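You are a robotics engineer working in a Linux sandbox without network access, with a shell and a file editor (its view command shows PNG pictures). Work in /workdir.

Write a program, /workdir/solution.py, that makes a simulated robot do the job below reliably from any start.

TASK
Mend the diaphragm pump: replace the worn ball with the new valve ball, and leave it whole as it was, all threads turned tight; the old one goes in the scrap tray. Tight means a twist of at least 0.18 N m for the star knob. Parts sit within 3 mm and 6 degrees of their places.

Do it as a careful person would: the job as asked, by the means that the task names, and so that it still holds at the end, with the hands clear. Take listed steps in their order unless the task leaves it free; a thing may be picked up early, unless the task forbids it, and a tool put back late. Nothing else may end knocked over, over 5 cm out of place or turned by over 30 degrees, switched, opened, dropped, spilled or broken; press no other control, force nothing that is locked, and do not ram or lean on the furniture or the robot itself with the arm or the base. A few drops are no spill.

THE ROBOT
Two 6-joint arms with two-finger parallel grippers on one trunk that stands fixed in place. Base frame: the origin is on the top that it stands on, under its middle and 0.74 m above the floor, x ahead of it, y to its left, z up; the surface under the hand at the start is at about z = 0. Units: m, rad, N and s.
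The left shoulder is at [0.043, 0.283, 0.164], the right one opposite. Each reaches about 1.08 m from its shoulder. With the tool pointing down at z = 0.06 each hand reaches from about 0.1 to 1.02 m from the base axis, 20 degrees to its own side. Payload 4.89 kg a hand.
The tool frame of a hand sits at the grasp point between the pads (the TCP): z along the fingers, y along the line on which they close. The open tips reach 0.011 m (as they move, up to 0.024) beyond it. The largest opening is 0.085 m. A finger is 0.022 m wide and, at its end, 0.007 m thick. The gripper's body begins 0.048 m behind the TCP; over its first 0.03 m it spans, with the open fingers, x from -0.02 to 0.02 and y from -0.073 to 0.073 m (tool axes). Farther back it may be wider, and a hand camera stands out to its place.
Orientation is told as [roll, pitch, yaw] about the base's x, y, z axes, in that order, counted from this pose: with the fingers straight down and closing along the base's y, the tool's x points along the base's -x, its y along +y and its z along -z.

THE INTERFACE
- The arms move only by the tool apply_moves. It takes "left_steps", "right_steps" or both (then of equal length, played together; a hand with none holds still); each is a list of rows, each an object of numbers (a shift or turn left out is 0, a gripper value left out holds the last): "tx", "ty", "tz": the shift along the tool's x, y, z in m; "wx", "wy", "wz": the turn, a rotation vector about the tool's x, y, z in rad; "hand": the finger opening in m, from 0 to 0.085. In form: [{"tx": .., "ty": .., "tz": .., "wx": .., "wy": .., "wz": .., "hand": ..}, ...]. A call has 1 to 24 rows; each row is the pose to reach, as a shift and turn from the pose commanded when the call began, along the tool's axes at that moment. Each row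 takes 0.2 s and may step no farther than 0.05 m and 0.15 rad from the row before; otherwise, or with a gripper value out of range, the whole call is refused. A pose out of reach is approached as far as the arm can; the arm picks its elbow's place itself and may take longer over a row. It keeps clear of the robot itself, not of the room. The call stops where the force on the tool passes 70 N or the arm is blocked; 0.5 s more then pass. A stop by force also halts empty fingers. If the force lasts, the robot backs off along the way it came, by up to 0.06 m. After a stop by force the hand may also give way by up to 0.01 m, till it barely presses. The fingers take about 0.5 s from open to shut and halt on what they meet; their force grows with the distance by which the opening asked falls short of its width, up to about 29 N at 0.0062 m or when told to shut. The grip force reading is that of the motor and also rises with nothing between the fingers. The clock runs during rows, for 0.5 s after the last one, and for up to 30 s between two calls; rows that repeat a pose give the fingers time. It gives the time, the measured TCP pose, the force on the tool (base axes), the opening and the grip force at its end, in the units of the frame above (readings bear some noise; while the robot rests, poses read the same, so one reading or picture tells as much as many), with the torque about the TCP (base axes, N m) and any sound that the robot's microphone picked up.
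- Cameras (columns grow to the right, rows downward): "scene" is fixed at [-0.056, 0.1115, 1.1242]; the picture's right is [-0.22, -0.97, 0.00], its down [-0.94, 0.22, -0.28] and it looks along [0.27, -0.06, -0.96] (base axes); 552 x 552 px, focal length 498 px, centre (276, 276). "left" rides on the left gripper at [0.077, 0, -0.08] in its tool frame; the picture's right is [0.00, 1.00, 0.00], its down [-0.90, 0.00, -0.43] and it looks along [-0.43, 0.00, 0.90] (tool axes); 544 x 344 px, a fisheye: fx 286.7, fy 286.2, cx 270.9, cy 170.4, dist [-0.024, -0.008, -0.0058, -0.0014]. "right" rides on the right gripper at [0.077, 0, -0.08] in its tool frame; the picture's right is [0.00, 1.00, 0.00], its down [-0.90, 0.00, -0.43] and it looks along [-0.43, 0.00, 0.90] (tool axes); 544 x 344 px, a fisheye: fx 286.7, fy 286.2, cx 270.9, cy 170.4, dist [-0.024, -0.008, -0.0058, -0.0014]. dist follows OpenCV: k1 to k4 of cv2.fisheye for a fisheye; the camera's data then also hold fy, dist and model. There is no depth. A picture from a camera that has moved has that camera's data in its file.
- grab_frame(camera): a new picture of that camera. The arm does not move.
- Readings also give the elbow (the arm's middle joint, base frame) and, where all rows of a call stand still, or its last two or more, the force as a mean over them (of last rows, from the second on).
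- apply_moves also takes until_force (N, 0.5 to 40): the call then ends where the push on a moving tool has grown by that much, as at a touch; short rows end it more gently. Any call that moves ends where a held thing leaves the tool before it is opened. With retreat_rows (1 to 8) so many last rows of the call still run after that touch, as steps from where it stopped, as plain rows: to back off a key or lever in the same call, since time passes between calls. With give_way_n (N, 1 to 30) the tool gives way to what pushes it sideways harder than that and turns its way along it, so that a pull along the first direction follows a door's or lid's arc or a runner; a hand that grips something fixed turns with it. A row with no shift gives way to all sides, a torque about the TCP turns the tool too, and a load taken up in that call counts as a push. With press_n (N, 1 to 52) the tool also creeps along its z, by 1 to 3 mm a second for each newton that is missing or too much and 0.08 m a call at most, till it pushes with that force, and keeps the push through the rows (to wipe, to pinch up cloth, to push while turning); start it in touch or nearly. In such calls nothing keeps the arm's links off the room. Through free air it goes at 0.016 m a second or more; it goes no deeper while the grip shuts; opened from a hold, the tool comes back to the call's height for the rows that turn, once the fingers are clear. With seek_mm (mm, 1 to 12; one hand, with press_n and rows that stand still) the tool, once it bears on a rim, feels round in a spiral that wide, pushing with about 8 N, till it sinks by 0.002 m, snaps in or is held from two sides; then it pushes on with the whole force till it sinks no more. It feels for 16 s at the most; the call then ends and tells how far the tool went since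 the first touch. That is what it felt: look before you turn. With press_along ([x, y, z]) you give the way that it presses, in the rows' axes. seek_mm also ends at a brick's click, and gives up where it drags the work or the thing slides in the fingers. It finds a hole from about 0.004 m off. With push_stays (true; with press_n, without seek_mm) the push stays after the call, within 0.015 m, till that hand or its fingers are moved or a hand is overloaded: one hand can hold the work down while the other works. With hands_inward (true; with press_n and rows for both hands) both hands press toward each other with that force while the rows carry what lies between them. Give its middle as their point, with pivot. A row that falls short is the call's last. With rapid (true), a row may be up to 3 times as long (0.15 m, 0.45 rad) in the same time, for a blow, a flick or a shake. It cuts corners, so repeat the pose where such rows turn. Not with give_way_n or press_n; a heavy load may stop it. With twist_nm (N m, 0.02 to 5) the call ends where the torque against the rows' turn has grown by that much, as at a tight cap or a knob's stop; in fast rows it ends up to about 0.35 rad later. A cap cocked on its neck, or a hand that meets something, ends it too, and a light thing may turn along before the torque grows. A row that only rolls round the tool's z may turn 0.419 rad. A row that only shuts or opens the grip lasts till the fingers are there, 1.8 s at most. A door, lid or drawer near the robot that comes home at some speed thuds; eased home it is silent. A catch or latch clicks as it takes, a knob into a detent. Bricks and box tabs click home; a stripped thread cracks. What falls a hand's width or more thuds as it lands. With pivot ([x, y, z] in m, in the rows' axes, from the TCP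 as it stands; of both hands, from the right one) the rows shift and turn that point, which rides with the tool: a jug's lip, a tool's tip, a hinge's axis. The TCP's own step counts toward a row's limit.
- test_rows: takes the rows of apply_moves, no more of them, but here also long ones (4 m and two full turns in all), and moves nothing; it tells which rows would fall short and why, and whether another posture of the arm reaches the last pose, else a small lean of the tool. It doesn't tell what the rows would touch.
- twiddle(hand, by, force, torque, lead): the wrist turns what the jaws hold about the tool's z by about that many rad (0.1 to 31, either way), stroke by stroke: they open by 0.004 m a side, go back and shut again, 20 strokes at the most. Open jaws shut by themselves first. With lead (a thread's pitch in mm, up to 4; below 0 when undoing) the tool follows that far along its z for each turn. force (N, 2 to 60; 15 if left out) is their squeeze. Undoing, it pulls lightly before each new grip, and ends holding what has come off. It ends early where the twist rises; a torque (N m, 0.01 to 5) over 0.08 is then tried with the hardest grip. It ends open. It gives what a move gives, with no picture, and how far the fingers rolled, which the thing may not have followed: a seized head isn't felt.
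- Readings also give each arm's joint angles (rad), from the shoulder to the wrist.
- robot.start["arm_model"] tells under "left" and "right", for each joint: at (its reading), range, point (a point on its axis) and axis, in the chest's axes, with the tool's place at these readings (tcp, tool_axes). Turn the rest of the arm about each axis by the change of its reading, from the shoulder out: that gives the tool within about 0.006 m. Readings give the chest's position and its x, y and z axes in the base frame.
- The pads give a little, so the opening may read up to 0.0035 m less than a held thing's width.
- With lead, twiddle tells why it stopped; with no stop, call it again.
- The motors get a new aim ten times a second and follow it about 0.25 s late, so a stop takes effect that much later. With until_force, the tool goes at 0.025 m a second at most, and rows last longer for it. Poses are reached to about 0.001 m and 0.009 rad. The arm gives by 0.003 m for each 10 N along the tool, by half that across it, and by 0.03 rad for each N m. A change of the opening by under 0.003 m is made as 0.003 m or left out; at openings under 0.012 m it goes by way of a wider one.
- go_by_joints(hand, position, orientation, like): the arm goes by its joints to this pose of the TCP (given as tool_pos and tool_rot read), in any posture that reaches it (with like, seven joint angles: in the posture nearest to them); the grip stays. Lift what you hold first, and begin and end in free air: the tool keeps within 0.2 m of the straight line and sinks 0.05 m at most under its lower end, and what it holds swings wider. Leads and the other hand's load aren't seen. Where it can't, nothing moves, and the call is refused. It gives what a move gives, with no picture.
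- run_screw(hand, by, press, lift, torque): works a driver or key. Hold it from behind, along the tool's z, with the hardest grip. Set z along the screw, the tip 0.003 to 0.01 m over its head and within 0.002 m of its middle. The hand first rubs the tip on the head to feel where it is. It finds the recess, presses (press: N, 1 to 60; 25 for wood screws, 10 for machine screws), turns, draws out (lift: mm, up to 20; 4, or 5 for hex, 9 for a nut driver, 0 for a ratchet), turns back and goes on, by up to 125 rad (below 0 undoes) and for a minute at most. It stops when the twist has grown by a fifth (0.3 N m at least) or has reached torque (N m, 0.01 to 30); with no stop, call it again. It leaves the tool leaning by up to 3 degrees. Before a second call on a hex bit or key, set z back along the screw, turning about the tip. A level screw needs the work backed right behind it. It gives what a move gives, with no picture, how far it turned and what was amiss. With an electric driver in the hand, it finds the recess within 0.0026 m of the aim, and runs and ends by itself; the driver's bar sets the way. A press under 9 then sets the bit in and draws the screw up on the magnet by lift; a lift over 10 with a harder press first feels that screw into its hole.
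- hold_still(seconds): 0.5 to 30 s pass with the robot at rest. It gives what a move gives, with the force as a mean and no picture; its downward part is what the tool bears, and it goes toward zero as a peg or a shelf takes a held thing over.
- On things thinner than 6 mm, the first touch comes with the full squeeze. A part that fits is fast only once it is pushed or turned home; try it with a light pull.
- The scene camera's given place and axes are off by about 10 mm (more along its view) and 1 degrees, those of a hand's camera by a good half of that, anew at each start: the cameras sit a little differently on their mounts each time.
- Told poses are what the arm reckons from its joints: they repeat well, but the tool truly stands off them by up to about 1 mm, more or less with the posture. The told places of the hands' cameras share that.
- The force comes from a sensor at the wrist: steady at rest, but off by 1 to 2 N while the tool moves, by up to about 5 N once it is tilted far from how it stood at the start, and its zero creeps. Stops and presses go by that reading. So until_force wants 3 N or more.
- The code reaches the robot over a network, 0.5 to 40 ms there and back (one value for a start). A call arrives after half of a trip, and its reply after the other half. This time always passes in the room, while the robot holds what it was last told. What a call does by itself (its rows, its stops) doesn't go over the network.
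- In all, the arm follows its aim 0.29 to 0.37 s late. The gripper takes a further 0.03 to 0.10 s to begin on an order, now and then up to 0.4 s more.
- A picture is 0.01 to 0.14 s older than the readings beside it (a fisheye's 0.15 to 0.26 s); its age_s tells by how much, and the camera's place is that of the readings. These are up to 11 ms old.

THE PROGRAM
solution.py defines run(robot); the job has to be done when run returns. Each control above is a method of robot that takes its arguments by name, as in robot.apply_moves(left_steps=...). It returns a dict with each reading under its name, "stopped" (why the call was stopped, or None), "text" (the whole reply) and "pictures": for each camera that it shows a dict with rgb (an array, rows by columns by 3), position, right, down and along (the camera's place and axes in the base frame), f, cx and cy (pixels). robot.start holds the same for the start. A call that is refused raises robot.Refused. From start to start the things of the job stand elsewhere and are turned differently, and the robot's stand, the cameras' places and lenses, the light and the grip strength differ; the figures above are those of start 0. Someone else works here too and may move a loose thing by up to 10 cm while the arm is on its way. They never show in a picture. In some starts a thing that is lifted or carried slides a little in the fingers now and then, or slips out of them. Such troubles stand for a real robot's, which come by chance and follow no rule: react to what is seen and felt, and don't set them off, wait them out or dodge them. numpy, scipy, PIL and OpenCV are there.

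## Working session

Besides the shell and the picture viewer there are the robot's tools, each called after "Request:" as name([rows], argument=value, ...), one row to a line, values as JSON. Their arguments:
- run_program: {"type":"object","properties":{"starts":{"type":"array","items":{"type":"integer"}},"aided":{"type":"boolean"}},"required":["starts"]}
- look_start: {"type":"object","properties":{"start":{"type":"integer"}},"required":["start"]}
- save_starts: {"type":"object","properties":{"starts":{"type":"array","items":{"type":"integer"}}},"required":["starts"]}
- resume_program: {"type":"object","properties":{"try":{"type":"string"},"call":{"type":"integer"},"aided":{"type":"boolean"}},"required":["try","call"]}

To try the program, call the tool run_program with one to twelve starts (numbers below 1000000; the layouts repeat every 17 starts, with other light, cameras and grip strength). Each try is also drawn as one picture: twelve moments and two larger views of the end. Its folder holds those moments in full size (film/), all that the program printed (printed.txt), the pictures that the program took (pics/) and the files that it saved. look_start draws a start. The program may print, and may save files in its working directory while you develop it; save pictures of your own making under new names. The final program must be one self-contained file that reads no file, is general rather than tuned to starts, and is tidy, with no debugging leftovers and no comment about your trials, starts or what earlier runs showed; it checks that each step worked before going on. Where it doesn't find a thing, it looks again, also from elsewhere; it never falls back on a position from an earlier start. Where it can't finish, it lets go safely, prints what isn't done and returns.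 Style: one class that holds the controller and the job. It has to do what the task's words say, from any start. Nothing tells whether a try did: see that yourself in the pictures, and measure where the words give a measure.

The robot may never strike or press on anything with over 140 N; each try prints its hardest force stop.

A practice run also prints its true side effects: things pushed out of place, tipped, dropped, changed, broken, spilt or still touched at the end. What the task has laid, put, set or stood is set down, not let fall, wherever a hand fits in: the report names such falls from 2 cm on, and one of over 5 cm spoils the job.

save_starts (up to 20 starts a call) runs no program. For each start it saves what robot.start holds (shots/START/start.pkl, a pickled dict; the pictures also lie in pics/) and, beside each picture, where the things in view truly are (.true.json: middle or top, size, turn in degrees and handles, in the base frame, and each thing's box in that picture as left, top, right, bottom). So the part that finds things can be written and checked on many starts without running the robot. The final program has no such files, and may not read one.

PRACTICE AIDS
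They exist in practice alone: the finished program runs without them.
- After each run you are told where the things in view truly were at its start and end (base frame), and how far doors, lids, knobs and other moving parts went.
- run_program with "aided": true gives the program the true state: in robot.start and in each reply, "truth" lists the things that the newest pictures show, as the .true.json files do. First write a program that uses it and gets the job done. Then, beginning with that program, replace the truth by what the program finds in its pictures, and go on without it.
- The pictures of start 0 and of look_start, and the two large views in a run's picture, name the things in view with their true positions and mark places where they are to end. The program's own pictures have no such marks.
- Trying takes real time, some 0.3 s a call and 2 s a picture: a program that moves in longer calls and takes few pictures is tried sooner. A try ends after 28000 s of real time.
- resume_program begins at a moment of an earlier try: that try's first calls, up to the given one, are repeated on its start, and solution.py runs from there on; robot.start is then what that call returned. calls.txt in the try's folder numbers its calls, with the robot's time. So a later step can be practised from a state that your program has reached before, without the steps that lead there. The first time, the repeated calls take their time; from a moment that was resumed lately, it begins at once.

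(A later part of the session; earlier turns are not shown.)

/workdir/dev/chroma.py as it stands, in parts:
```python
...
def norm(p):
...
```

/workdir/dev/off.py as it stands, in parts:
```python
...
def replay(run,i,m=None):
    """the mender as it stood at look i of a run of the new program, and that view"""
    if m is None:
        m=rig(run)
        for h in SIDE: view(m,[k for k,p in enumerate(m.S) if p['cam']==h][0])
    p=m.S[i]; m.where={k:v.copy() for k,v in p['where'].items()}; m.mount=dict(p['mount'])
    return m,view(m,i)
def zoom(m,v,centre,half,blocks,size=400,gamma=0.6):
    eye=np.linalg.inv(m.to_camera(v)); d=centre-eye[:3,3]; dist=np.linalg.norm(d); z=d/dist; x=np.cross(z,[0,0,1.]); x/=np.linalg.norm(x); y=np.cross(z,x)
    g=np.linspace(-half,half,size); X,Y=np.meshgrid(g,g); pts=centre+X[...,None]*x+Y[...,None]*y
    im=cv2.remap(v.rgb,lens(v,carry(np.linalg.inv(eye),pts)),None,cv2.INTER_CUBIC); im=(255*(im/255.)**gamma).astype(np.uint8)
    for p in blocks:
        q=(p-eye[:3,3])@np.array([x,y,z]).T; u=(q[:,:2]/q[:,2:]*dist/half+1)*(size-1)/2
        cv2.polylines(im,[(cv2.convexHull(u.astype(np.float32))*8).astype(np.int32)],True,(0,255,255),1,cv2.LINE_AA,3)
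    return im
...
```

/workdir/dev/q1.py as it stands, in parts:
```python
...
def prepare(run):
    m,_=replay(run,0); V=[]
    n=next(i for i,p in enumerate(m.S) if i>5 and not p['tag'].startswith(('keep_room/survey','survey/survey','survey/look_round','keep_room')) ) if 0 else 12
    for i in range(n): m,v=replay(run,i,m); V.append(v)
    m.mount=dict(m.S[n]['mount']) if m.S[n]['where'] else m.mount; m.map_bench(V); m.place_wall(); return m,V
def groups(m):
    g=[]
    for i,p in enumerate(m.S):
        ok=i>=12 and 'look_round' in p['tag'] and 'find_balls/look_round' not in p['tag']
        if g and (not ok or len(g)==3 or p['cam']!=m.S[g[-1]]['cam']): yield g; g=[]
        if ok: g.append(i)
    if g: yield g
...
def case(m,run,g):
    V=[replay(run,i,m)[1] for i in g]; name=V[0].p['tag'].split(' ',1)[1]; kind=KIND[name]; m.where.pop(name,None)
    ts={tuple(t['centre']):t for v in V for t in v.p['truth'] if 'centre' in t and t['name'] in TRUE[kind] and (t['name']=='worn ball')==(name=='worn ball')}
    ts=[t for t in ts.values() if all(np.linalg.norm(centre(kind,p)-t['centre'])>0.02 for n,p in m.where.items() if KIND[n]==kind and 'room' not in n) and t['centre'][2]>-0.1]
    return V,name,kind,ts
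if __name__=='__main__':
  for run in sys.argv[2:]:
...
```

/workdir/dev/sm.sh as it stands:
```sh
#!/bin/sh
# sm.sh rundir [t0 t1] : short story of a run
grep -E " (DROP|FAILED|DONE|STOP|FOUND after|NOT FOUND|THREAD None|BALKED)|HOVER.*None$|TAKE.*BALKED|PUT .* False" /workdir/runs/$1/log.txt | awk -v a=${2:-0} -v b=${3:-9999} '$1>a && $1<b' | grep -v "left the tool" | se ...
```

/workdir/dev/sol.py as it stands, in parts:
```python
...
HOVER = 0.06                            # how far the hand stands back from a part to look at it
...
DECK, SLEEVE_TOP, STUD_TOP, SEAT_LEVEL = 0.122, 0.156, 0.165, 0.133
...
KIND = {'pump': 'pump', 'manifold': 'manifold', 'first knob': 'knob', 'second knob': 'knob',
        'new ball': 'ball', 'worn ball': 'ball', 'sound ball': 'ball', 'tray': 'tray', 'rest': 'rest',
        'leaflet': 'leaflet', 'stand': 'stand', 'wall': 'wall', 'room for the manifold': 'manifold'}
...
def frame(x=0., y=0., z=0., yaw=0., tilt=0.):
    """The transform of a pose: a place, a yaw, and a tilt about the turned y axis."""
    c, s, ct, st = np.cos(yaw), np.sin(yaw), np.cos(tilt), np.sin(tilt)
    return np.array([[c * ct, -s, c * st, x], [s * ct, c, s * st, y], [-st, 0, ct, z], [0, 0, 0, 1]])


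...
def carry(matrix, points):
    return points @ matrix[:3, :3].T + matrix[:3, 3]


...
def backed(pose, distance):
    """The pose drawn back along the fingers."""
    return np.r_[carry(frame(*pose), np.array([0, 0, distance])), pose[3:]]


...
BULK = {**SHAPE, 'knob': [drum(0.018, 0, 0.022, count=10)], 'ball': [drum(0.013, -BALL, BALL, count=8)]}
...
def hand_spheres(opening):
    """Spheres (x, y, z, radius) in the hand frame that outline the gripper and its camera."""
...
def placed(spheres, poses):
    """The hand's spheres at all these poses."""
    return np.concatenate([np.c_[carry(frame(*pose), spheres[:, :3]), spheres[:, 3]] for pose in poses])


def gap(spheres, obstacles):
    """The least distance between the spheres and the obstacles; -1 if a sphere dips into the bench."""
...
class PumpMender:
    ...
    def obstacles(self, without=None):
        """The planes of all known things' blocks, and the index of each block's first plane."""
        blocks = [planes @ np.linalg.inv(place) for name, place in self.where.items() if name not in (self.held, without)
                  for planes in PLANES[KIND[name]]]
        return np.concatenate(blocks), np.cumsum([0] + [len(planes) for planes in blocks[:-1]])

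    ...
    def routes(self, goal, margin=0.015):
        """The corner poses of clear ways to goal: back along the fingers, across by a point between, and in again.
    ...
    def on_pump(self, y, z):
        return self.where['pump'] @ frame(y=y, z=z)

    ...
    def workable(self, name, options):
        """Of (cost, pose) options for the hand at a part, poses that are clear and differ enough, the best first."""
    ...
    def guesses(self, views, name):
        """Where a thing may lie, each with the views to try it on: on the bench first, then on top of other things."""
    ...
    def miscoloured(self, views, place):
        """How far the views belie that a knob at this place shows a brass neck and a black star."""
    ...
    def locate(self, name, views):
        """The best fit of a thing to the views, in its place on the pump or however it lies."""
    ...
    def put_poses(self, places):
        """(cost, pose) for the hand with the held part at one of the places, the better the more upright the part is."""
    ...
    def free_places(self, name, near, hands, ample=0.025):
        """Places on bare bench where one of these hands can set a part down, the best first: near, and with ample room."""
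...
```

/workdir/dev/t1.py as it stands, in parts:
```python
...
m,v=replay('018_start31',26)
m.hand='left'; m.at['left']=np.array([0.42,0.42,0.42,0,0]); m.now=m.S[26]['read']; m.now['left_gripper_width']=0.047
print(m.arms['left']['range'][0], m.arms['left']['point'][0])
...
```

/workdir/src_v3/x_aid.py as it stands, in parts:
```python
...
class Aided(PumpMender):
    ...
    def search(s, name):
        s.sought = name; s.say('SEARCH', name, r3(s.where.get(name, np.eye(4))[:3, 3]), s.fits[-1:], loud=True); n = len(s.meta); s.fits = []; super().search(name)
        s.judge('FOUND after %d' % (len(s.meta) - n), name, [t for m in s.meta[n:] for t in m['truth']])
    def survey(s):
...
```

Request:
run_program(starts=[102,103,104,105,106,107,108,109,110,113,114,116], aided=true)

```text
start 102: the program ran to its end; ended at 339 s after 206 calls; force stops 0; side effects: dp knob0 on the floor; picture: runs/024_start102/film.png
truly, at the start (base frame, m): valve ball middle [0.023, -0.101, 0.013], turned 16.0 degrees; outlet manifold middle [0.165, 0.05, 0.149], turned -90.0 degrees; star knob middle [0.165, 0.147, 0.167], turned -90.0 degrees; star knob middle [0.165, -0.049, 0.167], turned -90.0 degrees; scrap tray top [0.26, -0.21, 0.004], turned -90.0 degrees; leaflet middle [0.478, -0.053, 0.133], turned -97.0 degrees; valve seats carton middle [0.63, -0.48, 0.025], turned -93.0 degrees
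truly, at the end (base frame, m): valve ball middle [-0.013, -0.276, 0.013], turned 10.0 degrees; outlet manifold middle [0.165, 0.05, 0.149], turned -90.0 degrees; star knob middle [-0.037, -1.03, -0.727], turned 97.0 degrees; star knob middle [0.019, -0.072, 0.014], turned -59.0 degrees; scrap tray top [0.26, -0.21, 0.004], turned -90.0 degrees
the first knob slipped out
the second knob slipped out
END 338 cpu 23

start 103: the program ran to its end; ended at 1844 s after 945 calls; force stops 0; side effects: dp knob0 on the floor; picture: runs/024_start103/film.png
truly, at the start (base frame, m): valve ball middle [0.255, 0.09, 0.013], turned -129.0 degrees; outlet manifold middle [0.165, 0.05, 0.149], turned -90.0 degrees; star knob middle [0.165, 0.147, 0.167], turned -90.0 degrees; star knob middle [0.165, -0.049, 0.167], turned -90.0 degrees; scrap tray top [0.26, -0.21, 0.004], turned -90.0 degrees; leaflet middle [0.402, 0.121, 0.133], turned -92.0 degrees; diaphragms carton middle [0.63, 0.58, 0.025], turned -85.0 degrees
truly, at the end (base frame, m): valve ball middle [0.255, 0.09, 0.013], turned -129.0 degrees; outlet manifold middle [0.165, 0.05, 0.149], turned -90.0 degrees; star knob middle [0.164, -0.049, 0.167], turned -134.0 degrees; scrap tray top [0.26, -0.21, 0.004], turned -90.0 degrees
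the first knob slipped out
the second knob slipped out
the first knob slipped out
the first knob slipped out
the second knob slipped out
END 1844 cpu 604

start 104: the program ran to its end; ended at 1607 s after 924 calls; force stops 0; side effects: none; picture: runs/024_start104/film.png
truly, at the start (base frame, m): valve ball middle [0.071, -0.13, 0.013], turned -61.0 degrees; outlet manifold middle [0.165, 0.05, 0.149], turned -90.0 degrees; star knob middle [0.165, 0.147, 0.167], turned -90.0 degrees; star knob middle [0.165, -0.049, 0.167], turned -90.0 degrees; scrap tray top [0.26, -0.21, 0.004], turned -90.0 degrees; leaflet middle [0.517, 0.139, 0.133], turned -83.0 degrees; valve seats carton middle [0.63, -0.48, 0.025], turned -93.0 degrees; scrap tray middle [0.26, -0.21, 0.014], turned -90.0 degrees
truly, at the end (base frame, m): valve ball middle [0.071, -0.13, 0.013], turned -61.0 degrees; outlet manifold middle [0.165, 0.05, 0.149], turned -90.0 degrees; star knob middle [0.166, 0.148, 0.167], turned -18.0 degrees; star knob middle [0.166, -0.048, 0.167], turned -33.0 degrees; scrap tray top [0.26, -0.21, 0.004], turned -90.0 degrees
the first knob slipped out
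the second knob slipped out
the first knob slipped out
the first knob slipped out
the second knob slipped out
END 1607 cpu 523

start 105: the simulator could not run this start; take another

start 106: the program ran to its end; ended at 1385 s after 859 calls; force stops 0; side effects: none; picture: runs/024_start106/film.png
truly, at the start (base frame, m): valve ball middle [0.051, -0.067, 0.013], turned -44.0 degrees; outlet manifold middle [0.165, 0.05, 0.149], turned -90.0 degrees; star knob middle [0.165, 0.147, 0.167], turned -90.0 degrees; star knob middle [0.165, -0.049, 0.167], turned -90.0 degrees; scrap tray top [0.227, -0.18, 0.004], turned 93.0 degrees; leaflet middle [0.487, -0.021, 0.133], turned -79.0 degrees
truly, at the end (base frame, m): valve ball middle [0.051, -0.067, 0.013], turned -44.0 degrees; outlet manifold middle [0.165, 0.05, 0.149], turned -90.0 degrees; star knob middle [0.164, 0.148, 0.167], turned 148.0 degrees; star knob middle [0.166, -0.048, 0.167], turned -32.0 degrees; scrap tray top [0.227, -0.18, 0.004], turned 93.0 degrees
the first knob slipped out
the second knob slipped out
the first knob slipped out
the second knob slipped out
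END 1385 cpu 349

start 107: the program ran to its end; ended at 1151 s after 772 calls; force stops 0; side effects: none; picture: runs/024_start107/film.png
truly, at the start (base frame, m): valve ball middle [0.04, 0.095, 0.013], turned -82.0 degrees; outlet manifold middle [0.165, 0.05, 0.149], turned -90.0 degrees; star knob middle [0.165, 0.147, 0.167], turned -90.0 degrees; star knob middle [0.165, -0.049, 0.167], turned -90.0 degrees; scrap tray top [0.26, -0.21, 0.004], turned -90.0 degrees; leaflet middle [0.523, 0.042, 0.133], turned -79.0 degrees; scrap tray middle [0.26, -0.21, 0.014], turned -90.0 degrees
truly, at the end (base frame, m): valve ball middle [0.04, 0.095, 0.013], turned -82.0 degrees; outlet manifold middle [0.165, 0.05, 0.149], turned -90.0 degrees; star knob middle [0.164, 0.148, 0.167], turned -162.0 degrees; star knob middle [0.164, -0.048, 0.167], turned 145.0 degrees; scrap tray top [0.26, -0.21, 0.004], turned -90.0 degrees
the first knob slipped out
the second knob slipped out
the first knob slipped out
the second knob slipped out
END 1151 cpu 180

start 108: the program ran to its end; ended at 2226 s after 933 calls; force stops 0; side effects: none; picture: runs/024_start108/film.png
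truly, at the start (base frame, m): valve ball middle [0.047, -0.181, 0.013], turned 46.0 degrees; outlet manifold middle [0.165, 0.05, 0.149], turned -90.0 degrees; star knob middle [0.165, 0.147, 0.167], turned -90.0 degrees; star knob middle [0.165, -0.049, 0.167], turned -90.0 degrees; scrap tray top [0.26, -0.21, 0.004], turned -90.0 degrees; leaflet middle [0.522, 0.187, 0.133], turned -90.0 degrees; valve seats carton middle [0.63, -0.48, 0.025], turned -93.0 degrees; scrap tray middle [0.26, -0.21, 0.014], turned -90.0 degrees
truly, at the end (base frame, m): valve ball middle [0.047, -0.181, 0.013], turned 46.0 degrees; outlet manifold middle [0.165, 0.05, 0.149], turned -90.0 degrees; star knob middle [0.285, 0.24, 0.014], turned 75.0 degrees; star knob middle [0.245, 0.012, 0.014], turned 103.0 degrees; scrap tray top [0.26, -0.21, 0.004], turned -90.0 degrees
the first knob slipped out
the second knob slipped out
the first knob slipped out
the second knob slipped out
END 2226 cpu 956

start 109: the program ran to its end; ended at 2635 s after 961 calls; force stops 0; side effects: none; picture: runs/024_start109/film.png
truly, at the start (base frame, m): valve ball middle [0.254, -0.1, 0.013], turned 118.0 degrees; outlet manifold middle [0.165, 0.05, 0.149], turned -90.0 degrees; star knob middle [0.165, 0.147, 0.167], turned -90.0 degrees; star knob middle [0.165, -0.049, 0.167], turned -90.0 degrees; scrap tray top [0.26, -0.21, 0.004], turned -90.0 degrees; leaflet middle [0.522, -0.026, 0.133], turned -76.0 degrees
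truly, at the end (base frame, m): valve ball middle [0.254, -0.1, 0.013], turned 118.0 degrees; outlet manifold middle [0.165, 0.05, 0.149], turned -90.0 degrees; star knob middle [0.67, 0.339, 0.011], turned 115.0 degrees; star knob middle [0.347, -0.022, 0.011], turned 162.0 degrees; scrap tray top [0.26, -0.21, 0.004], turned -90.0 degrees
the first knob slipped out
the second knob slipped out
END 2635 cpu 1055

start 110: the program ran to its end; ended at 2170 s after 1147 calls; force stops 0; side effects: none; picture: runs/024_start110/film.png
truly, at the start (base frame, m): valve ball middle [0.253, 0.045, 0.013], turned 154.0 degrees; outlet manifold middle [0.135, -0.05, 0.149], turned 90.0 degrees; star knob middle [0.135, -0.147, 0.167], turned 90.0 degrees; star knob middle [0.135, 0.049, 0.167], turned 90.0 degrees; scrap tray top [0.04, 0.21, 0.004], turned 90.0 degrees
truly, at the end (base frame, m): valve ball middle [0.253, 0.045, 0.013], turned 154.0 degrees; outlet manifold middle [0.135, -0.05, 0.149], turned 90.0 degrees; star knob middle [0.134, -0.148, 0.167], turned 151.0 degrees; star knob middle [0.135, 0.049, 0.167], turned 128.0 degrees; scrap tray top [0.04, 0.21, 0.004], turned 90.0 degrees; diaphragms carton middle [-0.33, -0.58, 0.025], turned 95.0 degrees
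the first knob slipped out
the second knob slipped out
the first knob slipped out
the second knob slipped out
END 2170 cpu 750

start 113: the program ran to its end; ended at 2262 s after 1029 calls; force stops 0; side effects: dp knob0 on the floor; picture: runs/024_start113/film.png
truly, at the start (base frame, m): valve ball middle [0.228, 0.175, 0.013], turned 155.0 degrees; outlet manifold middle [0.135, -0.05, 0.149], turned 90.0 degrees; star knob middle [0.135, -0.147, 0.167], turned 90.0 degrees; star knob middle [0.135, 0.049, 0.167], turned 90.0 degrees; scrap tray top [0.04, 0.21, 0.004], turned 90.0 degrees
truly, at the end (base frame, m): valve ball middle [0.228, 0.175, 0.013], turned 155.0 degrees; outlet manifold middle [0.135, -0.05, 0.149], turned 90.0 degrees; star knob middle [0.563, -1.529, -0.724], turned -54.0 degrees; star knob middle [0.135, 0.049, 0.167], turned 68.0 degrees; scrap tray top [0.04, 0.21, 0.004], turned 90.0 degrees; diaphragms carton middle [-0.33, -0.58, 0.025], turned 95.0 degrees
the first knob slipped out
the second knob slipped out
the first knob slipped out
the first knob slipped out
the second knob slipped out
END 2262 cpu 1001

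start 114: the program ran to its end; ended at 1830 s after 911 calls; force stops 0; side effects: none; picture: runs/024_start114/film.png
truly, at the start (base frame, m): valve ball middle [0.251, 0.079, 0.013], turned 27.0 degrees; outlet manifold middle [0.165, 0.05, 0.149], turned -90.0 degrees; star knob middle [0.165, 0.147, 0.167], turned -90.0 degrees; star knob middle [0.165, -0.049, 0.167], turned -90.0 degrees; scrap tray top [0.26, -0.21, 0.004], turned -90.0 degrees; leaflet middle [0.424, 0.146, 0.133], turned -78.0 degrees
truly, at the end (base frame, m): valve ball middle [0.251, 0.079, 0.013], turned 27.0 degrees; outlet manifold middle [0.165, 0.05, 0.149], turned -90.0 degrees; star knob middle [0.165, 0.147, 0.167], turned -69.0 degrees; scrap tray top [0.26, -0.21, 0.004], turned -90.0 degrees
the first knob slipped out
the second knob slipped out
the first knob slipped out
the second knob slipped out
END 1830 cpu 531

start 116: the program ran to its end; ended at 1143 s after 631 calls; force stops 0; side effects: dp knob0 on the floor; picture: runs/024_start116/film.png
truly, at the start (base frame, m): valve ball middle [0.287, -0.052, 0.013], turned -60.0 degrees; outlet manifold middle [0.135, -0.05, 0.149], turned 90.0 degrees; star knob middle [0.135, -0.147, 0.167], turned 90.0 degrees; star knob middle [0.135, 0.049, 0.167], turned 90.0 degrees; scrap tray top [0.04, 0.21, 0.004], turned 90.0 degrees
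truly, at the end (base frame, m): valve ball middle [0.287, -0.052, 0.013], turned -60.0 degrees; outlet manifold middle [0.135, -0.05, 0.149], turned 90.0 degrees; star knob middle [0.665, -0.092, -0.729], turned -78.0 degrees; star knob middle [0.134, 0.048, 0.167], turned -148.0 degrees; scrap tray top [0.04, 0.211, 0.004], turned 90.0 degrees; diaphragms carton middle [-0.33, -0.58, 0.025], turned 95.0 degrees
the first knob slipped out
the second knob slipped out
the first knob slipped out
the second knob slipped out
END 1142 cpu 238
```

```bash
cd /workdir; for s in 102 103 104 106 107 108 109 110 113 114 116; do echo "== $s"; W=105 dev/sm.sh 024_start$s | grep -v "NOT FOUND" | grep -E "DROP|FAILED|DONE" | sed -E 's/ from / /; s/way //'; done
```

```text
== 102
 203.2 DROP first [.208,.175,.188] to ([-.037,-1.03,-.727],56,'1.229')
 203.2 FAILED take_off ('first',) on the floor
 327.5 DROP second [.191,-.044,.189] to ([-.037,-1.03,-.727],56,'1.012')
 327.5 FAILED take_off ('second',) on the floor
== 103
 197.0 DROP first [.18,.153,.188] to ([.28,.115,.016],90,'.107')
 371.8 DROP second [.235,-.108,.128] to ([.309,-.104,.011],180,'.074')
 573.3 DROP first [.28,.235,.143] to ([.139,.309,.014],56,'.160')
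1090.2 FAILED screw_on ('first',) practice time is up
1090.2 DONE first None
1327.8 DROP second [.404,-.188,.185] to ([.375,-.121,.011],180,'.073')
1835.4 FAILED screw_on ('second',) practice time is up
1835.4 DONE second None
== 104
 258.9 DROP first [.251,.218,.115] to ([.26,.273,.011],180,'.056')
 412.9 DROP second [.219,-.042,.189] to ([.347,-.028,.013],56,'.129')
 657.2 DROP first [.237,.191,.171] to ([.194,.191,.011],180,'.043')
1256.1 FAILED screw_on ('first',) practice time is up
1256.1 DONE first None
1346.5 DROP second [.176,-.044,.185] to ([.291,.004,.014],56,'.124')
1593.1 DONE second True
== 106
 260.7 DROP first [.253,.218,.085] to ([.336,.356,.011],180,'.161')
 515.8 DROP second [.271,-.044,.13] to ([.266,-.036,.011],180,'.010')
 749.9 DROP first [.238,.193,.112] to ([.213,.217,.017],90,'.035')
1096.8 DONE first True
1242.3 DROP second [.233,-.024,.158] to ([.283,-.026,.011],0,'.050')
1375.9 DONE second True
== 107
 198.6 DROP first [.185,.146,.189] to ([.373,.036,.011],180,'.217')
 352.3 DROP second [.271,-.044,.174] to ([.204,-.037,.021],180,'.068')
 591.5 DROP first [.235,.196,.156] to ([.278,.263,.013],56,'.079')
 803.1 DONE first True
 932.6 DROP second [.19,-.042,.185] to ([.417,-.295,.014],56,'.340')
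1141.7 DONE second True
== 108
 255.1 DROP first [.238,.203,.189] to ([.197,.261,.013],56,'.071')
 645.8 DROP second [.272,-.045,.1] to ([.25,-.017,.011],180,'.035')
 968.4 DROP first [.223,.197,.113] to ([.164,.201,.011],180,'.059')
1476.8 FAILED screw_on ('first',) practice time is up
1476.8 DONE first None
1711.1 DROP second [.257,-.036,.093] to ([.245,.012,.014],56,'.050')
2213.2 FAILED screw_on ('second',) practice time is up
2213.2 DONE second None
== 109
 194.8 DROP first [.196,.163,.189] to ([.67,.339,.011],180,'.506')
 624.9 DROP second [.269,-.007,.189] to ([.67,.339,.011],180,'.530')
2614.6 FAILED screw_on ('first',) it takes too long
2614.6 DONE first None
2622.0 FAILED screw_on ('second',) it takes too long
2622.0 DONE second None
== 110
 252.2 DROP first [.06,.093,.189] to ([.07,.094,.014],56,'.010')
 406.5 DROP second [-.007,-.143,.173] to ([.052,-.097,.011],180,'.075')
 669.8 DROP first [.114,.105,.144] to ([.134,.146,.015],90,'.046')
1082.7 DONE first True
1917.8 DROP second [.204,-.179,.158] to ([.302,-.305,.014],56,'.160')
2156.5 DONE second True
== 113
 219.1 DROP first [.075,.104,.175] to ([.091,.127,.013],56,'.028')
 371.8 DROP second [-.008,-.144,.07] to ([.033,-.076,.014],50,'.079')
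 836.8 DROP first [-.02,.097,.26] to ([.007,.339,.014],56,'.244')
1173.8 DONE first True
2249.8 DROP second [.176,-.111,.184] to ([.563,-1.529,-.724],90,'1.470')
2249.8 FAILED screw_on ('second',) on the floor
2249.8 DONE second None
== 114
 234.8 DROP first [.253,.214,.07] to ([.249,.181,.016],90,'.034')
 382.2 DROP second [.232,-.041,.189] to ([.297,.164,.011],180,'.215')
 749.9 DROP first [.342,.427,.185] to ([.335,.426,.011],180,'.007')
1131.3 DONE first True
1286.8 DROP second [.205,-.052,.184] to ([.566,-.511,.017],90,'.584')
1819.5 FAILED screw_on ('second',) practice time is up
1819.5 DONE second None
== 116
 205.3 DROP first [.071,.109,.16] to ([.08,.102,.014],56,'.011')
 362.7 DROP second [.079,-.137,.189] to ([-.082,-.114,.013],56,'.163')
 590.5 DROP first [.11,.117,.104] to ([.103,.038,.021],180,'.080')
 999.2 DONE first True
1127.8 DROP second [.164,-.084,.193] to ([.665,-.092,-.729],180,'.501')
1127.8 FAILED screw_on ('second',) on the floor
1127.8 DONE second None
```

```bash
cd /workdir && st() { echo "== $1"; grep -E " (DROP|FOUND after|THREAD|HOVER|TAKE|PUT|AGAIN|STOP)" runs/024_start$1/log.txt | awk -v a=$2 -v b=$3 '$1>a && $1<b' | grep -v "left the tool" | sed -E 's/ (first|second) knob//g; s/\[\([0-9.,() -]*\)\]$//; s/FOUND after/F/; s/ yaw [-0-9.]*//; s/, /,/g; s/([^0-9])0\.([0-9])/\1.\2/g; s/ held None//; s/ err \[[^]]*\]//; s/\.[0-9] / /' | cut -c1-80 | paste - - | column -t -s $'\t'; }; st 103 573 1090; st 103 1327 1835; st 108 968 1476; st 108 1711 2213
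```

```text
== 103
== 103
== 108
== 108bash: column: command not found
bash: column: command not found
bash: column: command not found
bash: column: command not found
```

```bash
cd /workdir && cat > dev/st.sh <<'EOF'
#!/bin/sh
# st.sh rundir t0 t1 : compact story of takes and puts
echo "== $1"; grep -E " (DROP|FOUND after|THREAD|HOVER|TAKE.*(True|BALKED)|PUT.*False|STOP)" /workdir/runs/$1/log.txt | awk -v a=$2 -v b=$3 '$1>a && $1<b' | grep -v "left the tool" | sed -E 's/ (first|second) knob//g; s/\[\([0-9.,() -]*\)\]$//; s/FOUND after/F/; s/ yaw [-0-9.]*//; s/, /,/g; s/([^0-9])0\.([0-9])/\1.\2/g; s/ held None//; s/ err \[[^]]*\]//; s/\.[0-9] / /; s/HOVER/H/; s/^ *//' | cut -c1-80 | tr '\n' '|'; echo
EOF
chmod +x dev/st.sh; dev/st.sh 024_start103 573 1090;  dev/st.sh 024_start103 1327 1835; dev/st.sh 024_start108 968 1476; dev/st.sh 024_start108 1711 2213; dev/st.sh 024_start104 657 1256; dev/st.sh 024_start110 1082 1917
```

```text
== 024_start103
573 DROP from [.28,.235,.143] to ([.139,.309,.014],56,'way .160')|621 F 6 [.14,.318,.007] tilt 58/56 |653 H right None|663 H left [.142,.302,.027,-.777,.611]|671 TAKE True |680 H left held [.35,.425,.03,.953,.0]|704 F 3 [.342,.433,.015] tilt 90/90 |722 H left [.356,.422,.031,-.673,.087]|731 TAKE True |735 H left held [.342,.433,.03,-1.26,-.785]|787 F 6 [.345,.419,.0] tilt 0/50 |805 H left [.345,.419,.029,-1.857,.0]|820 F 3 [.345,.42,.0] tilt 0/50 |836 H left [.345,.42,.029,1.295,.0]|845 TAKE True |
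== 024_start103
1327 DROP from [.404,-.188,.185] to ([.375,-.121,.011],180,'way .073')|1373 F 6 [.374,-.121,.022] tilt 180/180 |1398 H right [.376,-.126,.024,-1.318,.96]|1406 TAKE True |1414 H right held [.404,-.191,.023,1.256,-.611]|1472 F 6 [.406,-.191,.015] tilt 90/90 |1500 H right [.408,-.174,.031,1.428,.0]|1508 TAKE True |1512 H right held [.405,-.188,.029,1.256,-.785]|1575 F 6 [.407,-.179,.0] tilt 0/49 |1599 H right [.407,-.179,.029,2.487,.0]|1653 F 6 [.402,-.189,.007] tilt 58/49 |1686 H right [.407,-.176,.032,1.148,.087]|1695 TAKE True |1699 H right held [.408,-.199,.027,1.884,-.785]|1723 F 3 [.404,-.187,.0] tilt 0/0 |1730 H right [.404,-.187,.029,-.587,.0]|1737 TAKE True |1746 H right held [.165,-.048,.194,-1.257,.0]|1759 THREAD 5.654866776461628|
== 024_start108
968 DROP from [.223,.197,.113] to ([.164,.201,.011],180,'way .059')|1048 F 9 [.163,.201,.022] tilt 180/180 |1069 H right None|1089 H left [.173,.21,.027,.683,.698]|1098 TAKE True |1105 H left held [.289,.249,.031,1.837,-.785]|1188 F 9 [.288,.25,.015] tilt 90/90 |1213 H left [.284,.267,.031,-1.369,.0]|1221 TAKE True |1229 H left held [.289,.255,.028,1.259,.96]|
== 024_start108
1711 DROP from [.257,-.036,.093] to ([.245,.012,.014],56,'way .050')|1997 F 24 [.149,.023,.025] tilt 90/56 |2028 H left None|2028 H left None|
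== 024_start104
657 DROP from [.237,.191,.171] to ([.194,.191,.011],180,'way .043')|670 F 3 [.194,.191,.022] tilt 180/180 |702 H right None|702 H right None|757 F 3 [.193,.191,.022] tilt 180/180 |865 H right [.192,.198,.027,-1.438,-.262]|874 TAKE True |952 F 6 [.228,.285,.015] tilt 90/90 |966 H left [.247,.303,.026,.769,.873]|974 TAKE True |1001 H left held [.292,.263,.026,-1.882,-.698]|1026 F 3 [.289,.251,.0] tilt 0/0 |1035 H left [.289,.251,.029,1.263,.0]|1045 TAKE False BALKED|1048 H left [.289,.251,.029,.629,.0]|1083 F 6 [.223,.298,.0] tilt 0/0 |1093 H left [.225,.294,.028,1.923,-.349]|1102 TAKE True |1105 H left held [.289,.248,.028,1.888,-.349]|1129 F 3 [.288,.253,.0] tilt 0/0 |1137 H left [.288,.253,.029,-2.529,.0]|1146 TAKE True |1153 H left held [.166,.147,.194,-1.882,.0]|1166 THREAD 5.026548245743669|
== 024_start110
1090 H left None|1090 H left None|1160 F 6 [.051,-.097,.022] tilt 180/180 |1193 H left None|1193 H left None|1297 F 9 [.051,-.097,.022] tilt 180/180 |1324 H left None|1336 H left None|1444 F 9 [.051,-.097,.022] tilt 180/180 |1478 H left None|1492 H left None|1556 F 6 [.051,-.097,.022] tilt 180/180 |1593 H left None|1610 H right [.039,-.104,.027,.539,-.698]|1618 TAKE True |1635 H right held [.266,-.221,.028,.653,.96]|1788 F 15 [.259,-.219,.015] tilt 90/90 |1798 H right [.246,-.229,.031,.654,.087]|1806 TAKE True |1809 H right held [.263,-.224,.028,.629,.96]|1837 F 3 [.257,-.228,.007] tilt 58/56 |1853 H right [.247,-.236,.032,.624,.0]|1861 TAKE True |1865 H right held [.271,-.217,.025,.629,.96]|1892 F 3 [.257,-.227,.0] tilt 0/0 |1901 H right [.257,-.227,.029,3.13,.0]|1909 TAKE True |
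```

```bash
cd /workdir && for d in 024_start105 022_start89 020_start65; do echo == $d; ls -la --time-style=full-iso runs/$d 2>&1 | cut -c25-130 | head -8; tail -3 runs/$d/log.txt 2>/dev/null | cut -c1-200; done; for d in runs/024_start*; do echo $d $(stat -c %y $d/log.txt 2>/dev/null | cut -c12-19) $(grep -c "NOT IN REACH" $d/log.txt 2>/dev/null) $(grep -c LOOK $d/log.txt 2>/dev/null); done
```

```text
== 024_start105

nt   4096 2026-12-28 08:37:03.905819737 +0000 .
nt   4096 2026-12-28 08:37:12.905819333 +0000 ..
nt  36864 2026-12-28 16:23:38.108562549 +0000 .link
nt  56556 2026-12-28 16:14:57.784585916 +0000 log.txt
nt 181221 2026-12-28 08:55:45.521769367 +0000 meta.pkl
nt   4096 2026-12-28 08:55:45.312612579 +0000 pics
nt     82 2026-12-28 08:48:41.829788394 +0000 printed.txt
 799.1 PUT second knob False second knob
 799.1 HOVER second knob right held second knob None
 799.1 PUT second knob False second knob
== 022_start89

nt   4096 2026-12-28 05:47:34.746276423 +0000 .
nt   4096 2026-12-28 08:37:12.905819333 +0000 ..
nt  36864 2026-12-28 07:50:38.953944806 +0000 .link
nt  76484 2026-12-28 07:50:38.949944806 +0000 log.txt
nt 416030 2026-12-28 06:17:26.966195936 +0000 meta.pkl
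nt  12288 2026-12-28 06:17:26.920735547 +0000 pics
nt     76 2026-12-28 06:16:45.842197783 +0000 printed.txt
1162.1 HOVER new ball right held new ball None
1162.1 PUT new ball False new ball
1162.1 CPU 5412.7 ['mend', 'attempt', 'let_go', 'feel', 'send', 'send']
== 020_start65

nt   4096 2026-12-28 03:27:24.094654136 +0000 .
nt   4096 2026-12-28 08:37:12.905819333 +0000 ..
nt  20480 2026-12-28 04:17:04.621830855 +0000 .link
nt  35504 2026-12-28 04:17:04.618520284 +0000 log.txt
nt 100658 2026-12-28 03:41:31.967142046 +0000 meta.pkl
nt   4096 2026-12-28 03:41:31.930429326 +0000 pics
nt      0 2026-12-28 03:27:13.058654631 +0000 printed.txt
 482.7 HOVER first knob left held first knob None
 482.7 PUT first knob False first knob
 482.7 CPU 1425.5 ['mend', 'attempt', 'let_go', 'feel', 'send', 'send']
runs/024_start102 08:43:51 0 14
runs/024_start103 09:35:29 6 125
runs/024_start104 09:28:23 27 89
runs/024_start105 16:14:57 1 48
runs/024_start106 09:16:49 21 89
runs/024_start107 09:05:31 12 70
runs/024_start108 09:51:04 6 159
runs/024_start109 09:55:11 0 151
runs/024_start110 09:46:16 62 138
runs/024_start113 09:50:45 95 117
runs/024_start114 09:31:35 5 119
runs/024_start116 09:07:35 3 59
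```

```bash
cd /workdir && for d in 024_start105 022_start89 020_start65; do echo == $d; cat runs/$d/printed.txt | head -5; n=$(grep -n "PUT .* False" runs/$d/log.txt | head -1 | cut -d: -f1); sed -n "$((n-11)),$((n))p" runs/$d/log.txt | cut -c1-170; grep -c "PUT .* False" runs/$d/log.txt; done
```

```text
== 024_start105
the first knob slipped out
the second knob slipped out
the first knob slipped out
 790.0 HOVER second knob right held None [-0.099, -0.094, 0.032, 1.212, 0.0]
 791.1     hold_still 0 {'seconds': 0.5} right [-0.0997, -0.0943, 0.0914, 1.211, 0.002] w 0.0473 F [-0.5, 0.2, -0.7] T [-0.04, -0.05, 0.02]  
 791.1 LOOK 50 look_again/look_again/look second knob
 791.1 AGAIN second knob [-0.104, -0.106, 0.007] err [0.9, 2.6, 3.6] yaw 15.5 tilt 58/56 [(0.63, 0.5)]
 792.5     apply_moves 3 {} right [-0.0998, -0.094, 0.0665, 1.211, 0.004] w 0.0473 F [0.2, 0.1, -0.7] T [0.0, 0.03, 0.02]  
 793.3     apply_moves 1 {} right [-0.0998, -0.0941, 0.0666, 1.211, 0.002] w 0.0473 F [0.3, -0.2, -0.6] T [0.04, 0.05, 0.02]  
 796.4     apply_moves 12 {'until_force': 4} right [-0.0987, -0.094, 0.0317, 1.211, 0.004] w 0.0473 F [-0.6, 1.1, -1.7] T [-0.16, -0.08, 0.01]  
 798.0     apply_moves 1 {} right [-0.0987, -0.0941, 0.0318, 1.211, 0.004] w 0.0343 F [-0.5, 1.0, -1.1] T [-0.17, -0.06, 0.02]  
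 799.1     apply_moves 2 {} right [-0.0987, -0.0943, 0.0499, 1.211, -0.0] w 0.0343 F [0.0, 0.5, -2.4] T [-0.08, -0.02, -0.01]  
 799.1 TAKE second knob True 
 799.1 HOVER second knob right held second knob None
 799.1 PUT second knob False second knob
34
== 022_start89
the manifold slipped out
the worn ball slipped out
the new ball slipped out
1153.5     hold_still 0 {'seconds': 0.5} right [0.0729, -0.0853, 0.0911, 2.6158, -0.087] w 0.0389 F [-1.6, -0.7, 0.9] T [0.12, -0.23, -0.04]  
1153.5 LOOK 102 look_again/look_again/look new ball
1153.5 AGAIN new ball [0.066, -0.081, 0.013] err [-0.9, 1.7, -0.4] yaw 0.0 tilt 0/7 [(0.92, 1.0)]
1154.9     apply_moves 3 {} right [0.0701, -0.083, 0.0649, 2.6158, -0.086] w 0.0389 F [-1.0, -0.7, 0.9] T [0.14, -0.13, -0.04]  
1155.8     apply_moves 1 {} right [0.0701, -0.083, 0.065, 2.6158, -0.087] w 0.0389 F [-1.3, -0.6, 0.7] T [0.13, -0.15, -0.04]  
1156.8     apply_moves 1 {} right [0.0702, -0.0842, 0.0661, 2.6157, -0.087] w 0.0389 F [-1.0, -0.5, -0.6] T [0.11, -0.11, -0.02]  
1159.9     apply_moves 12 {'until_force': 4} right [0.0677, -0.0822, 0.0307, 2.6254, -0.087] w 0.0389 F [-1.4, -0.4, 0.5] T [0.1, -0.18, -0.05]  
1161.0     apply_moves 1 {} right [0.0669, -0.0818, 0.0306, 2.6256, -0.087] w 0.0249 F [-1.5, -0.9, 0.3] T [0.15, -0.2, -0.04]  
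1162.1     apply_moves 2 {} right [0.0687, -0.083, 0.0478, 2.6256, -0.087] w 0.0249 F [-1.2, -0.9, -0.5] T [0.16, -0.13, -0.05]  
1162.1 TAKE new ball True 
1162.1 HOVER new ball right held new ball None
1162.1 PUT new ball False new ball
99
== 020_start65
 474.7     apply_moves 11 {} left [0.0821, 0.1519, 0.0785, -3.1452, 0.616] w 0.0477 F [-1.1, -1.9, 0.0] T [0.17, -0.19, 0.15]  
 474.7 HOVER first knob left held None [0.116, 0.151, 0.029, -3.148, 0.611]
 475.7     hold_still 0 {'seconds': 0.5} left [0.0822, 0.1519, 0.0782, -3.1472, 0.614] w 0.0477 F [-1.3, -1.7, -0.1] T [0.16, -0.23, 0.15]  
 475.7 LOOK 29 look_again/look_again/look first knob
 475.7 AGAIN first knob [0.136, 0.151, 0.007] err [0.9, -1.6, 3.6] yaw 16.4 tilt 58/56 [(0.86, 0.5)]
 477.1     apply_moves 3 {} left [0.0961, 0.1501, 0.0582, -3.1368, 0.613] w 0.0477 F [-1.3, -1.8, -0.1] T [0.17, -0.23, 0.15]  
 480.1     apply_moves 12 {'until_force': 4} left [0.1174, 0.1501, 0.0292, -3.1368, 0.613] w 0.0477 F [-1.7, -1.9, -0.5] T [0.18, -0.32, 0.14]  
 481.7     apply_moves 1 {} left [0.1173, 0.1501, 0.0293, -3.1371, 0.607] w 0.0344 F [-1.6, -2.0, -0.1] T [0.17, -0.28, 0.14]  
 482.7     apply_moves 2 {} left [0.1071, 0.1501, 0.0438, -3.1371, 0.607] w 0.0344 F [-1.4, -1.8, -0.6] T [0.18, -0.26, 0.13]  
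 482.7 TAKE first knob True 
 482.7 HOVER first knob left held first knob None
 482.7 PUT first knob False first knob
20
```

```bash
cd /workdir/dev && cat > s1.py <<'EOF'
from q1 import *
CASES=[('024_start105','second knob','right',[-0.099,-0.094,0.032,1.212,0.0],0.0343),('022_start89','new ball','right',[0.0677,-0.0822,0.0307,2.6254,-0.087],0.0249),('020_start65','first knob','left',[0.1173,0.1501,0.0293,-3.1371,0.607],0.0344)]
def setup(run,name,hand,pose,w):
    m,_=prepare(run); i=len(m.S)-1
    while m.S[i]['cam']=='scene' or 'look_again' not in m.S[i]['tag']: i-=1
    m,v=replay(run,i,m); pose=np.array(pose); m.hand=hand; m.held=name; m.in_hand=np.linalg.inv(frame(*pose))@m.where[name]; m.at[hand]=backed(pose,0.018); m.now={**m.now,hand+'_gripper_width':w}
    m.shortfall=lambda way:None
    return m,pose
if __name__=='__main__':
  for c in CASES:
    m,pose=setup(*c); sp=hand_spheres(c[4]); load=carry(m.in_hand,np.concatenate(BULK[KIND[m.held]])[::3]); load=np.c_[load,np.zeros(len(load))]; ob=m.obstacles()
    print(c[0]); B=np.arange(0.018,0.35,0.025)
    print(' hand',[round(1000*gap(placed(sp,[backed(pose,b)]),ob)) for b in B]); print(' load',[round(1000*gap(placed(load,[backed(pose,b)]),ob)) for b in B])
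    t=time.time(); P=m.free_places(m.held,m.on_pump(0,DECK),[m.hand],0.08); o=list(itertools.islice(m.workable(m.held,m.put_poses(P)),60)); print(' places',len(P),'poses',len(o),'%.1f s'%(time.time()-t))
    t=time.time(); print(' routes',[next(m.routes(backed(p,0.025)),None) is not None for p in o[:6]],'%.1f s'%(time.time()-t))
EOF
python3 s1.py
```

```text
024_start105
 hand [8, 12, 11, 11, 11, 11, 11, 11, 11, 11, 11, 11, 11, 11]
 load [31, 35, 47, 47, 47, 47, 54, 54, 54, 54, 54, 54, 54, 54]
 places 25 poses 60 3.1 s
 routes [True, True, True, True, True, True] 17.9 s
022_start89
 hand [9, 6, 7, 22, 30, 35, 49, 63, 66, 83, 96, 103, 113, 123]
 load [19, 29, 43, 44, 45, 47, 52, 70, 77, 77, 102, 113, 123, 133]
 places 25 poses 60 1.3 s
 routes [False, False, False, False, False, False] 10.6 s
020_start65
 hand [13, 12, 32, 43, 49, 55, 54, 54, 54, 54, 54, 54, 54, 54]
 load [13, 11, 23, 43, 64, 84, 85, 90, 86, 104, 108, 108, 108, 108]
 places 19 poses 60 1.5 s
 routes [False, False, False, False, False, False] 10.5 s
```

```bash
cd /workdir/dev && awk '$1>1711 && $1<2000' ../runs/024_start108/log.txt | grep -E "LOCATE|LOOK" | sed -E 's/search.*look//' | cut -c1-70 | head -12; sed -n 30,60p q1.py; cat q2.py | head -30
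```

```text
1713.9 LOOK 130  second knob
1719.4 LOOK 131  second knob
1724.9 LOOK 132  second knob
1724.9 LOCATE second knob 3 0.25 [0.218, -0.017, 0.0]
1752.0 LOOK 133  second knob
1757.5 LOOK 134  second knob
1763.0 LOOK 135  second knob
1763.0 LOCATE second knob 3 0.25 [0.218, -0.017, 0.0]
1787.1 LOOK 136  second knob
1792.6 LOOK 137  second knob
1798.1 LOOK 138  second knob
1798.1 LOCATE second knob 3 0.43 [0.116, 0.097, 0.0]
        mid=np.mean([v.eye[:2,3] for v in V],axis=0)
        key=tuple(np.round(mid/0.03)); 
        if key==last: continue
        last=key
        t0=time.time(); f=m.locate(name,V); dt=time.time()-t0
        t=min(ts,key=lambda t:np.linalg.norm(t['centre'][:2]-mid),default=None)
        if f.place is not None and ts: t=min(ts,key=lambda u:np.linalg.norm(u['centre']-centre(kind,f.place))>0.015 and 1+(u is not t))
        e=np.linalg.norm(t['centre']-centre(kind,f.place))*1000 if t and f.place is not None else 999
        tilt=np.degrees(np.arccos(np.clip(f.place[2,2],-1,1))) if f.place is not None else -1
        print(run,g[0],kind,'HIT' if e<15 else 'miss' if t else 'none','q %.2f'%f.quality,'err %.0f'%e,'tilt %.0f/%s'%(tilt,t and t.get('tilt')),'dist %.2f'%(np.linalg.norm(t['centre'][:2]-mid) if t else 9),
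              'true',t and np.round(t['centre'],3).tolist(),'got',None if f.place is None else np.round(f.place[:3,3],3).tolist(),'%.1fs'%dt,file=out,flush=True)
"""why a case is missed: guesses and their distance to the truth"""
from q1 import *
for arg in sys.argv[1:]:
    run,i=arg.split(':'); run=run.replace('_','_start'); m,_=prepare(run); g=[g for g in groups(m) if g[0]==int(i)][0]
    V,name,kind,ts=case(m,run,g); mid=np.mean([v.eye[:2,3] for v in V],axis=0)
    t=min(ts,key=lambda t:np.linalg.norm(t['centre'][:2]-mid)); c=np.array(t['centre'])
    d=[round(float(np.linalg.norm(s[:2,3]-c[:2])),3) for _,s in m.guesses(V,name)]
    cell=np.round(c[:2]/CELL).astype(int)+MAP//2
    print(arg,name,g,'true',c,t.get('tilt'),'bare',m.bare[tuple(cell)],'bench',m.bench[tuple(cell)],'n',len(d),'nearest guess',min(d),d.index(min(d)),{k:np.round(p[:3,3],2).tolist() for k,p in m.where.items() if 'knob' in k}, V[0].p['tag'])
    ims=[zoom(m,v,c,0.06,[],size=200) for v in V]+[np.zeros((200,200,3),np.uint8)]*(3-len(V))
    globals().setdefault('rows',[]).append(np.hstack(ims))
rows+= [rows[0]*0]*(len(rows)%2)
cv2.imwrite('../v/q2.png',np.vstack([np.hstack(rows[i:i+2]) for i in range(0,len(rows),2)])[...,::-1])
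```

```bash
cd /workdir/dev && (for r in 103 104 108 109 110 113 114; do echo -n "$r: "; grep -E "LOCATE.*knob" ../runs/024_start$r/log.txt | awk '{printf "%s ", $6}' | cut -c1-200; echo; done); cat > s2.py <<'EOF'
from q1 import *
rows=[]
for arg in sys.argv[1:]:
    run,t=arg.split(':'); run=run.replace('_','_start'); m,_=prepare(run); g=[g for g in groups(m) if m.S[g[0]]['clock']>float(t)][0]
    V,name,kind,ts=case(m,run,g); mid=np.mean([v.eye[:2,3] for v in V],axis=0)
    t=min(ts,key=lambda t:np.linalg.norm(t['centre'][:2]-mid)); c=np.array(t['centre'])
    d=[round(float(np.linalg.norm(s[:2,3]-c[:2])),3) for _,s in m.guesses(V,name)]; f=m.locate(name,V)
    print(arg,g,'true',c,t.get('tilt'),'n',len(d),'nearest guess',min(d),d.index(min(d)),'q %.2f'%f.quality,np.round(f.place[:3,3],3),'miscol %.2f'%m.miscoloured(V,f.place))
    ims=[zoom(m,v,c,0.05,[],size=150) for v in V]
    for key in 'solid','brass':
        v=V[0]; w=SimpleNamespace(**{**vars(v),'rgb':np.where(np.isnan(v.maps[key])[...,None],[0,0,90],np.nan_to_num(v.maps[key])[...,None]*255).astype(np.uint8)}); ims.append(zoom(m,w,c,0.05,[],size=150,gamma=1))
    w=V[1]; w=SimpleNamespace(**{**vars(w),'rgb':np.where(np.isnan(w.maps['solid'])[...,None],[0,0,90],np.nan_to_num(w.maps['solid'])[...,None]*255).astype(np.uint8)}); ims.append(zoom(m,w,c,0.05,[],size=150,gamma=1))
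    rows.append(np.hstack(ims))
cv2.imwrite('../v/q2.png',np.vstack(rows)[...,::-1])
EOF
python3 s2.py 024_108:1711 024_108:1105 024_103:735 024_103:1414 024_110:1635
```

```text
103: 1.00 1.00 0.93 0.85 0.88 0.90 0.94 1.00 0.83 0.85 0.73 0.66 0.62 0.71 0.23 0.42 0.22 0.22 0.24 0.36 0.24 0.89 0.68 0.85 1.00 0.86 0.82 0.65 0.79 0.66 0.59 0.50 0.67 0.99 

104: 1.00 1.00 0.88 0.86 0.91 0.98 0.98 1.00 0.83 0.85 0.68 0.92 1.00 1.00 1.00 1.00 1.00 0.94 0.96 1.00 

108: 1.00 1.00 0.26 0.82 0.37 0.41 0.55 0.24 0.27 0.68 0.21 0.43 0.57 0.56 0.83 0.97 0.99 0.22 0.39 0.92 0.27 0.24 0.87 0.28 0.29 0.32 0.21 0.56 0.42 0.45 0.23 0.87 0.70 0.99 0.25 0.25 0.43 0.58 0.56 0.26 

109: 1.00 1.00 0.27 0.50 0.37 0.29 0.20 0.24 0.37 0.41 0.69 0.88 0.94 0.34 0.50 0.43 0.15 0.30 0.31 0.22 0.35 0.30 0.22 0.40 0.12 0.28 0.37 0.48 0.49 0.60 0.13 0.30 0.39 0.53 0.55 0.20 0.33 0.32 0.28 0.34 

110: 1.00 1.00 0.90 0.70 0.38 0.37 0.60 0.30 1.00 0.36 0.32 0.14 0.63 0.30 0.88 0.99 0.35 0.88 0.35 0.28 0.84 0.34 0.29 0.83 0.37 0.84 0.26 0.57 0.20 0.32 0.97 0.95 1.00 0.96 0.26 0.90 1.00 

113: 1.00 1.00 0.97 0.64 0.62 0.61 0.69 0.63 0.69 0.66 0.26 0.44 0.68 0.48 0.65 0.63 0.96 1.00 0.67 0.44 0.71 0.60 0.66 0.47 0.68 0.66 0.55 0.66 0.75 0.74 

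114: 1.00 1.00 0.91 0.90 0.93 0.35 0.23 0.92 0.33 0.95 1.00 0.20 0.90 0.28 0.94 0.30 0.97 0.99 0.76 1.00 0.27 0.39 0.28 0.53 0.58 0.32 0.31 0.46 0.45 0.28 0.31 

024_108:1711 [130, 131, 132] true [0.245 0.012 0.014] 56 n 16 nearest guess 0.046 1 q 0.25 [ 0.218 -0.017  0.   ] miscol 0.00
024_108:1105 [82, 83, 84] true [0.286 0.261 0.017] 90 n 12 nearest guess 0.166 6 q 0.27 [ 0.209 -0.032  0.007] miscol 0.02
024_103:735 [49, 50, 51] true [0.344 0.423 0.014] 50 n 8 nearest guess 0.003 1 q 0.66 [0.345 0.419 0.   ] miscol 0.00
024_103:1414 [104, 105, 106] true [ 0.408 -0.18   0.018] 90 n 16 nearest guess 0.0 5 q 0.65 [ 0.404 -0.191  0.015] miscol 0.00
024_110:1635 [102, 103, 104] true [ 0.25  -0.228  0.015] 90 n 14 nearest guess 0.182 6 q 0.26 [ 0.179 -0.021  0.007] miscol 0.00
```

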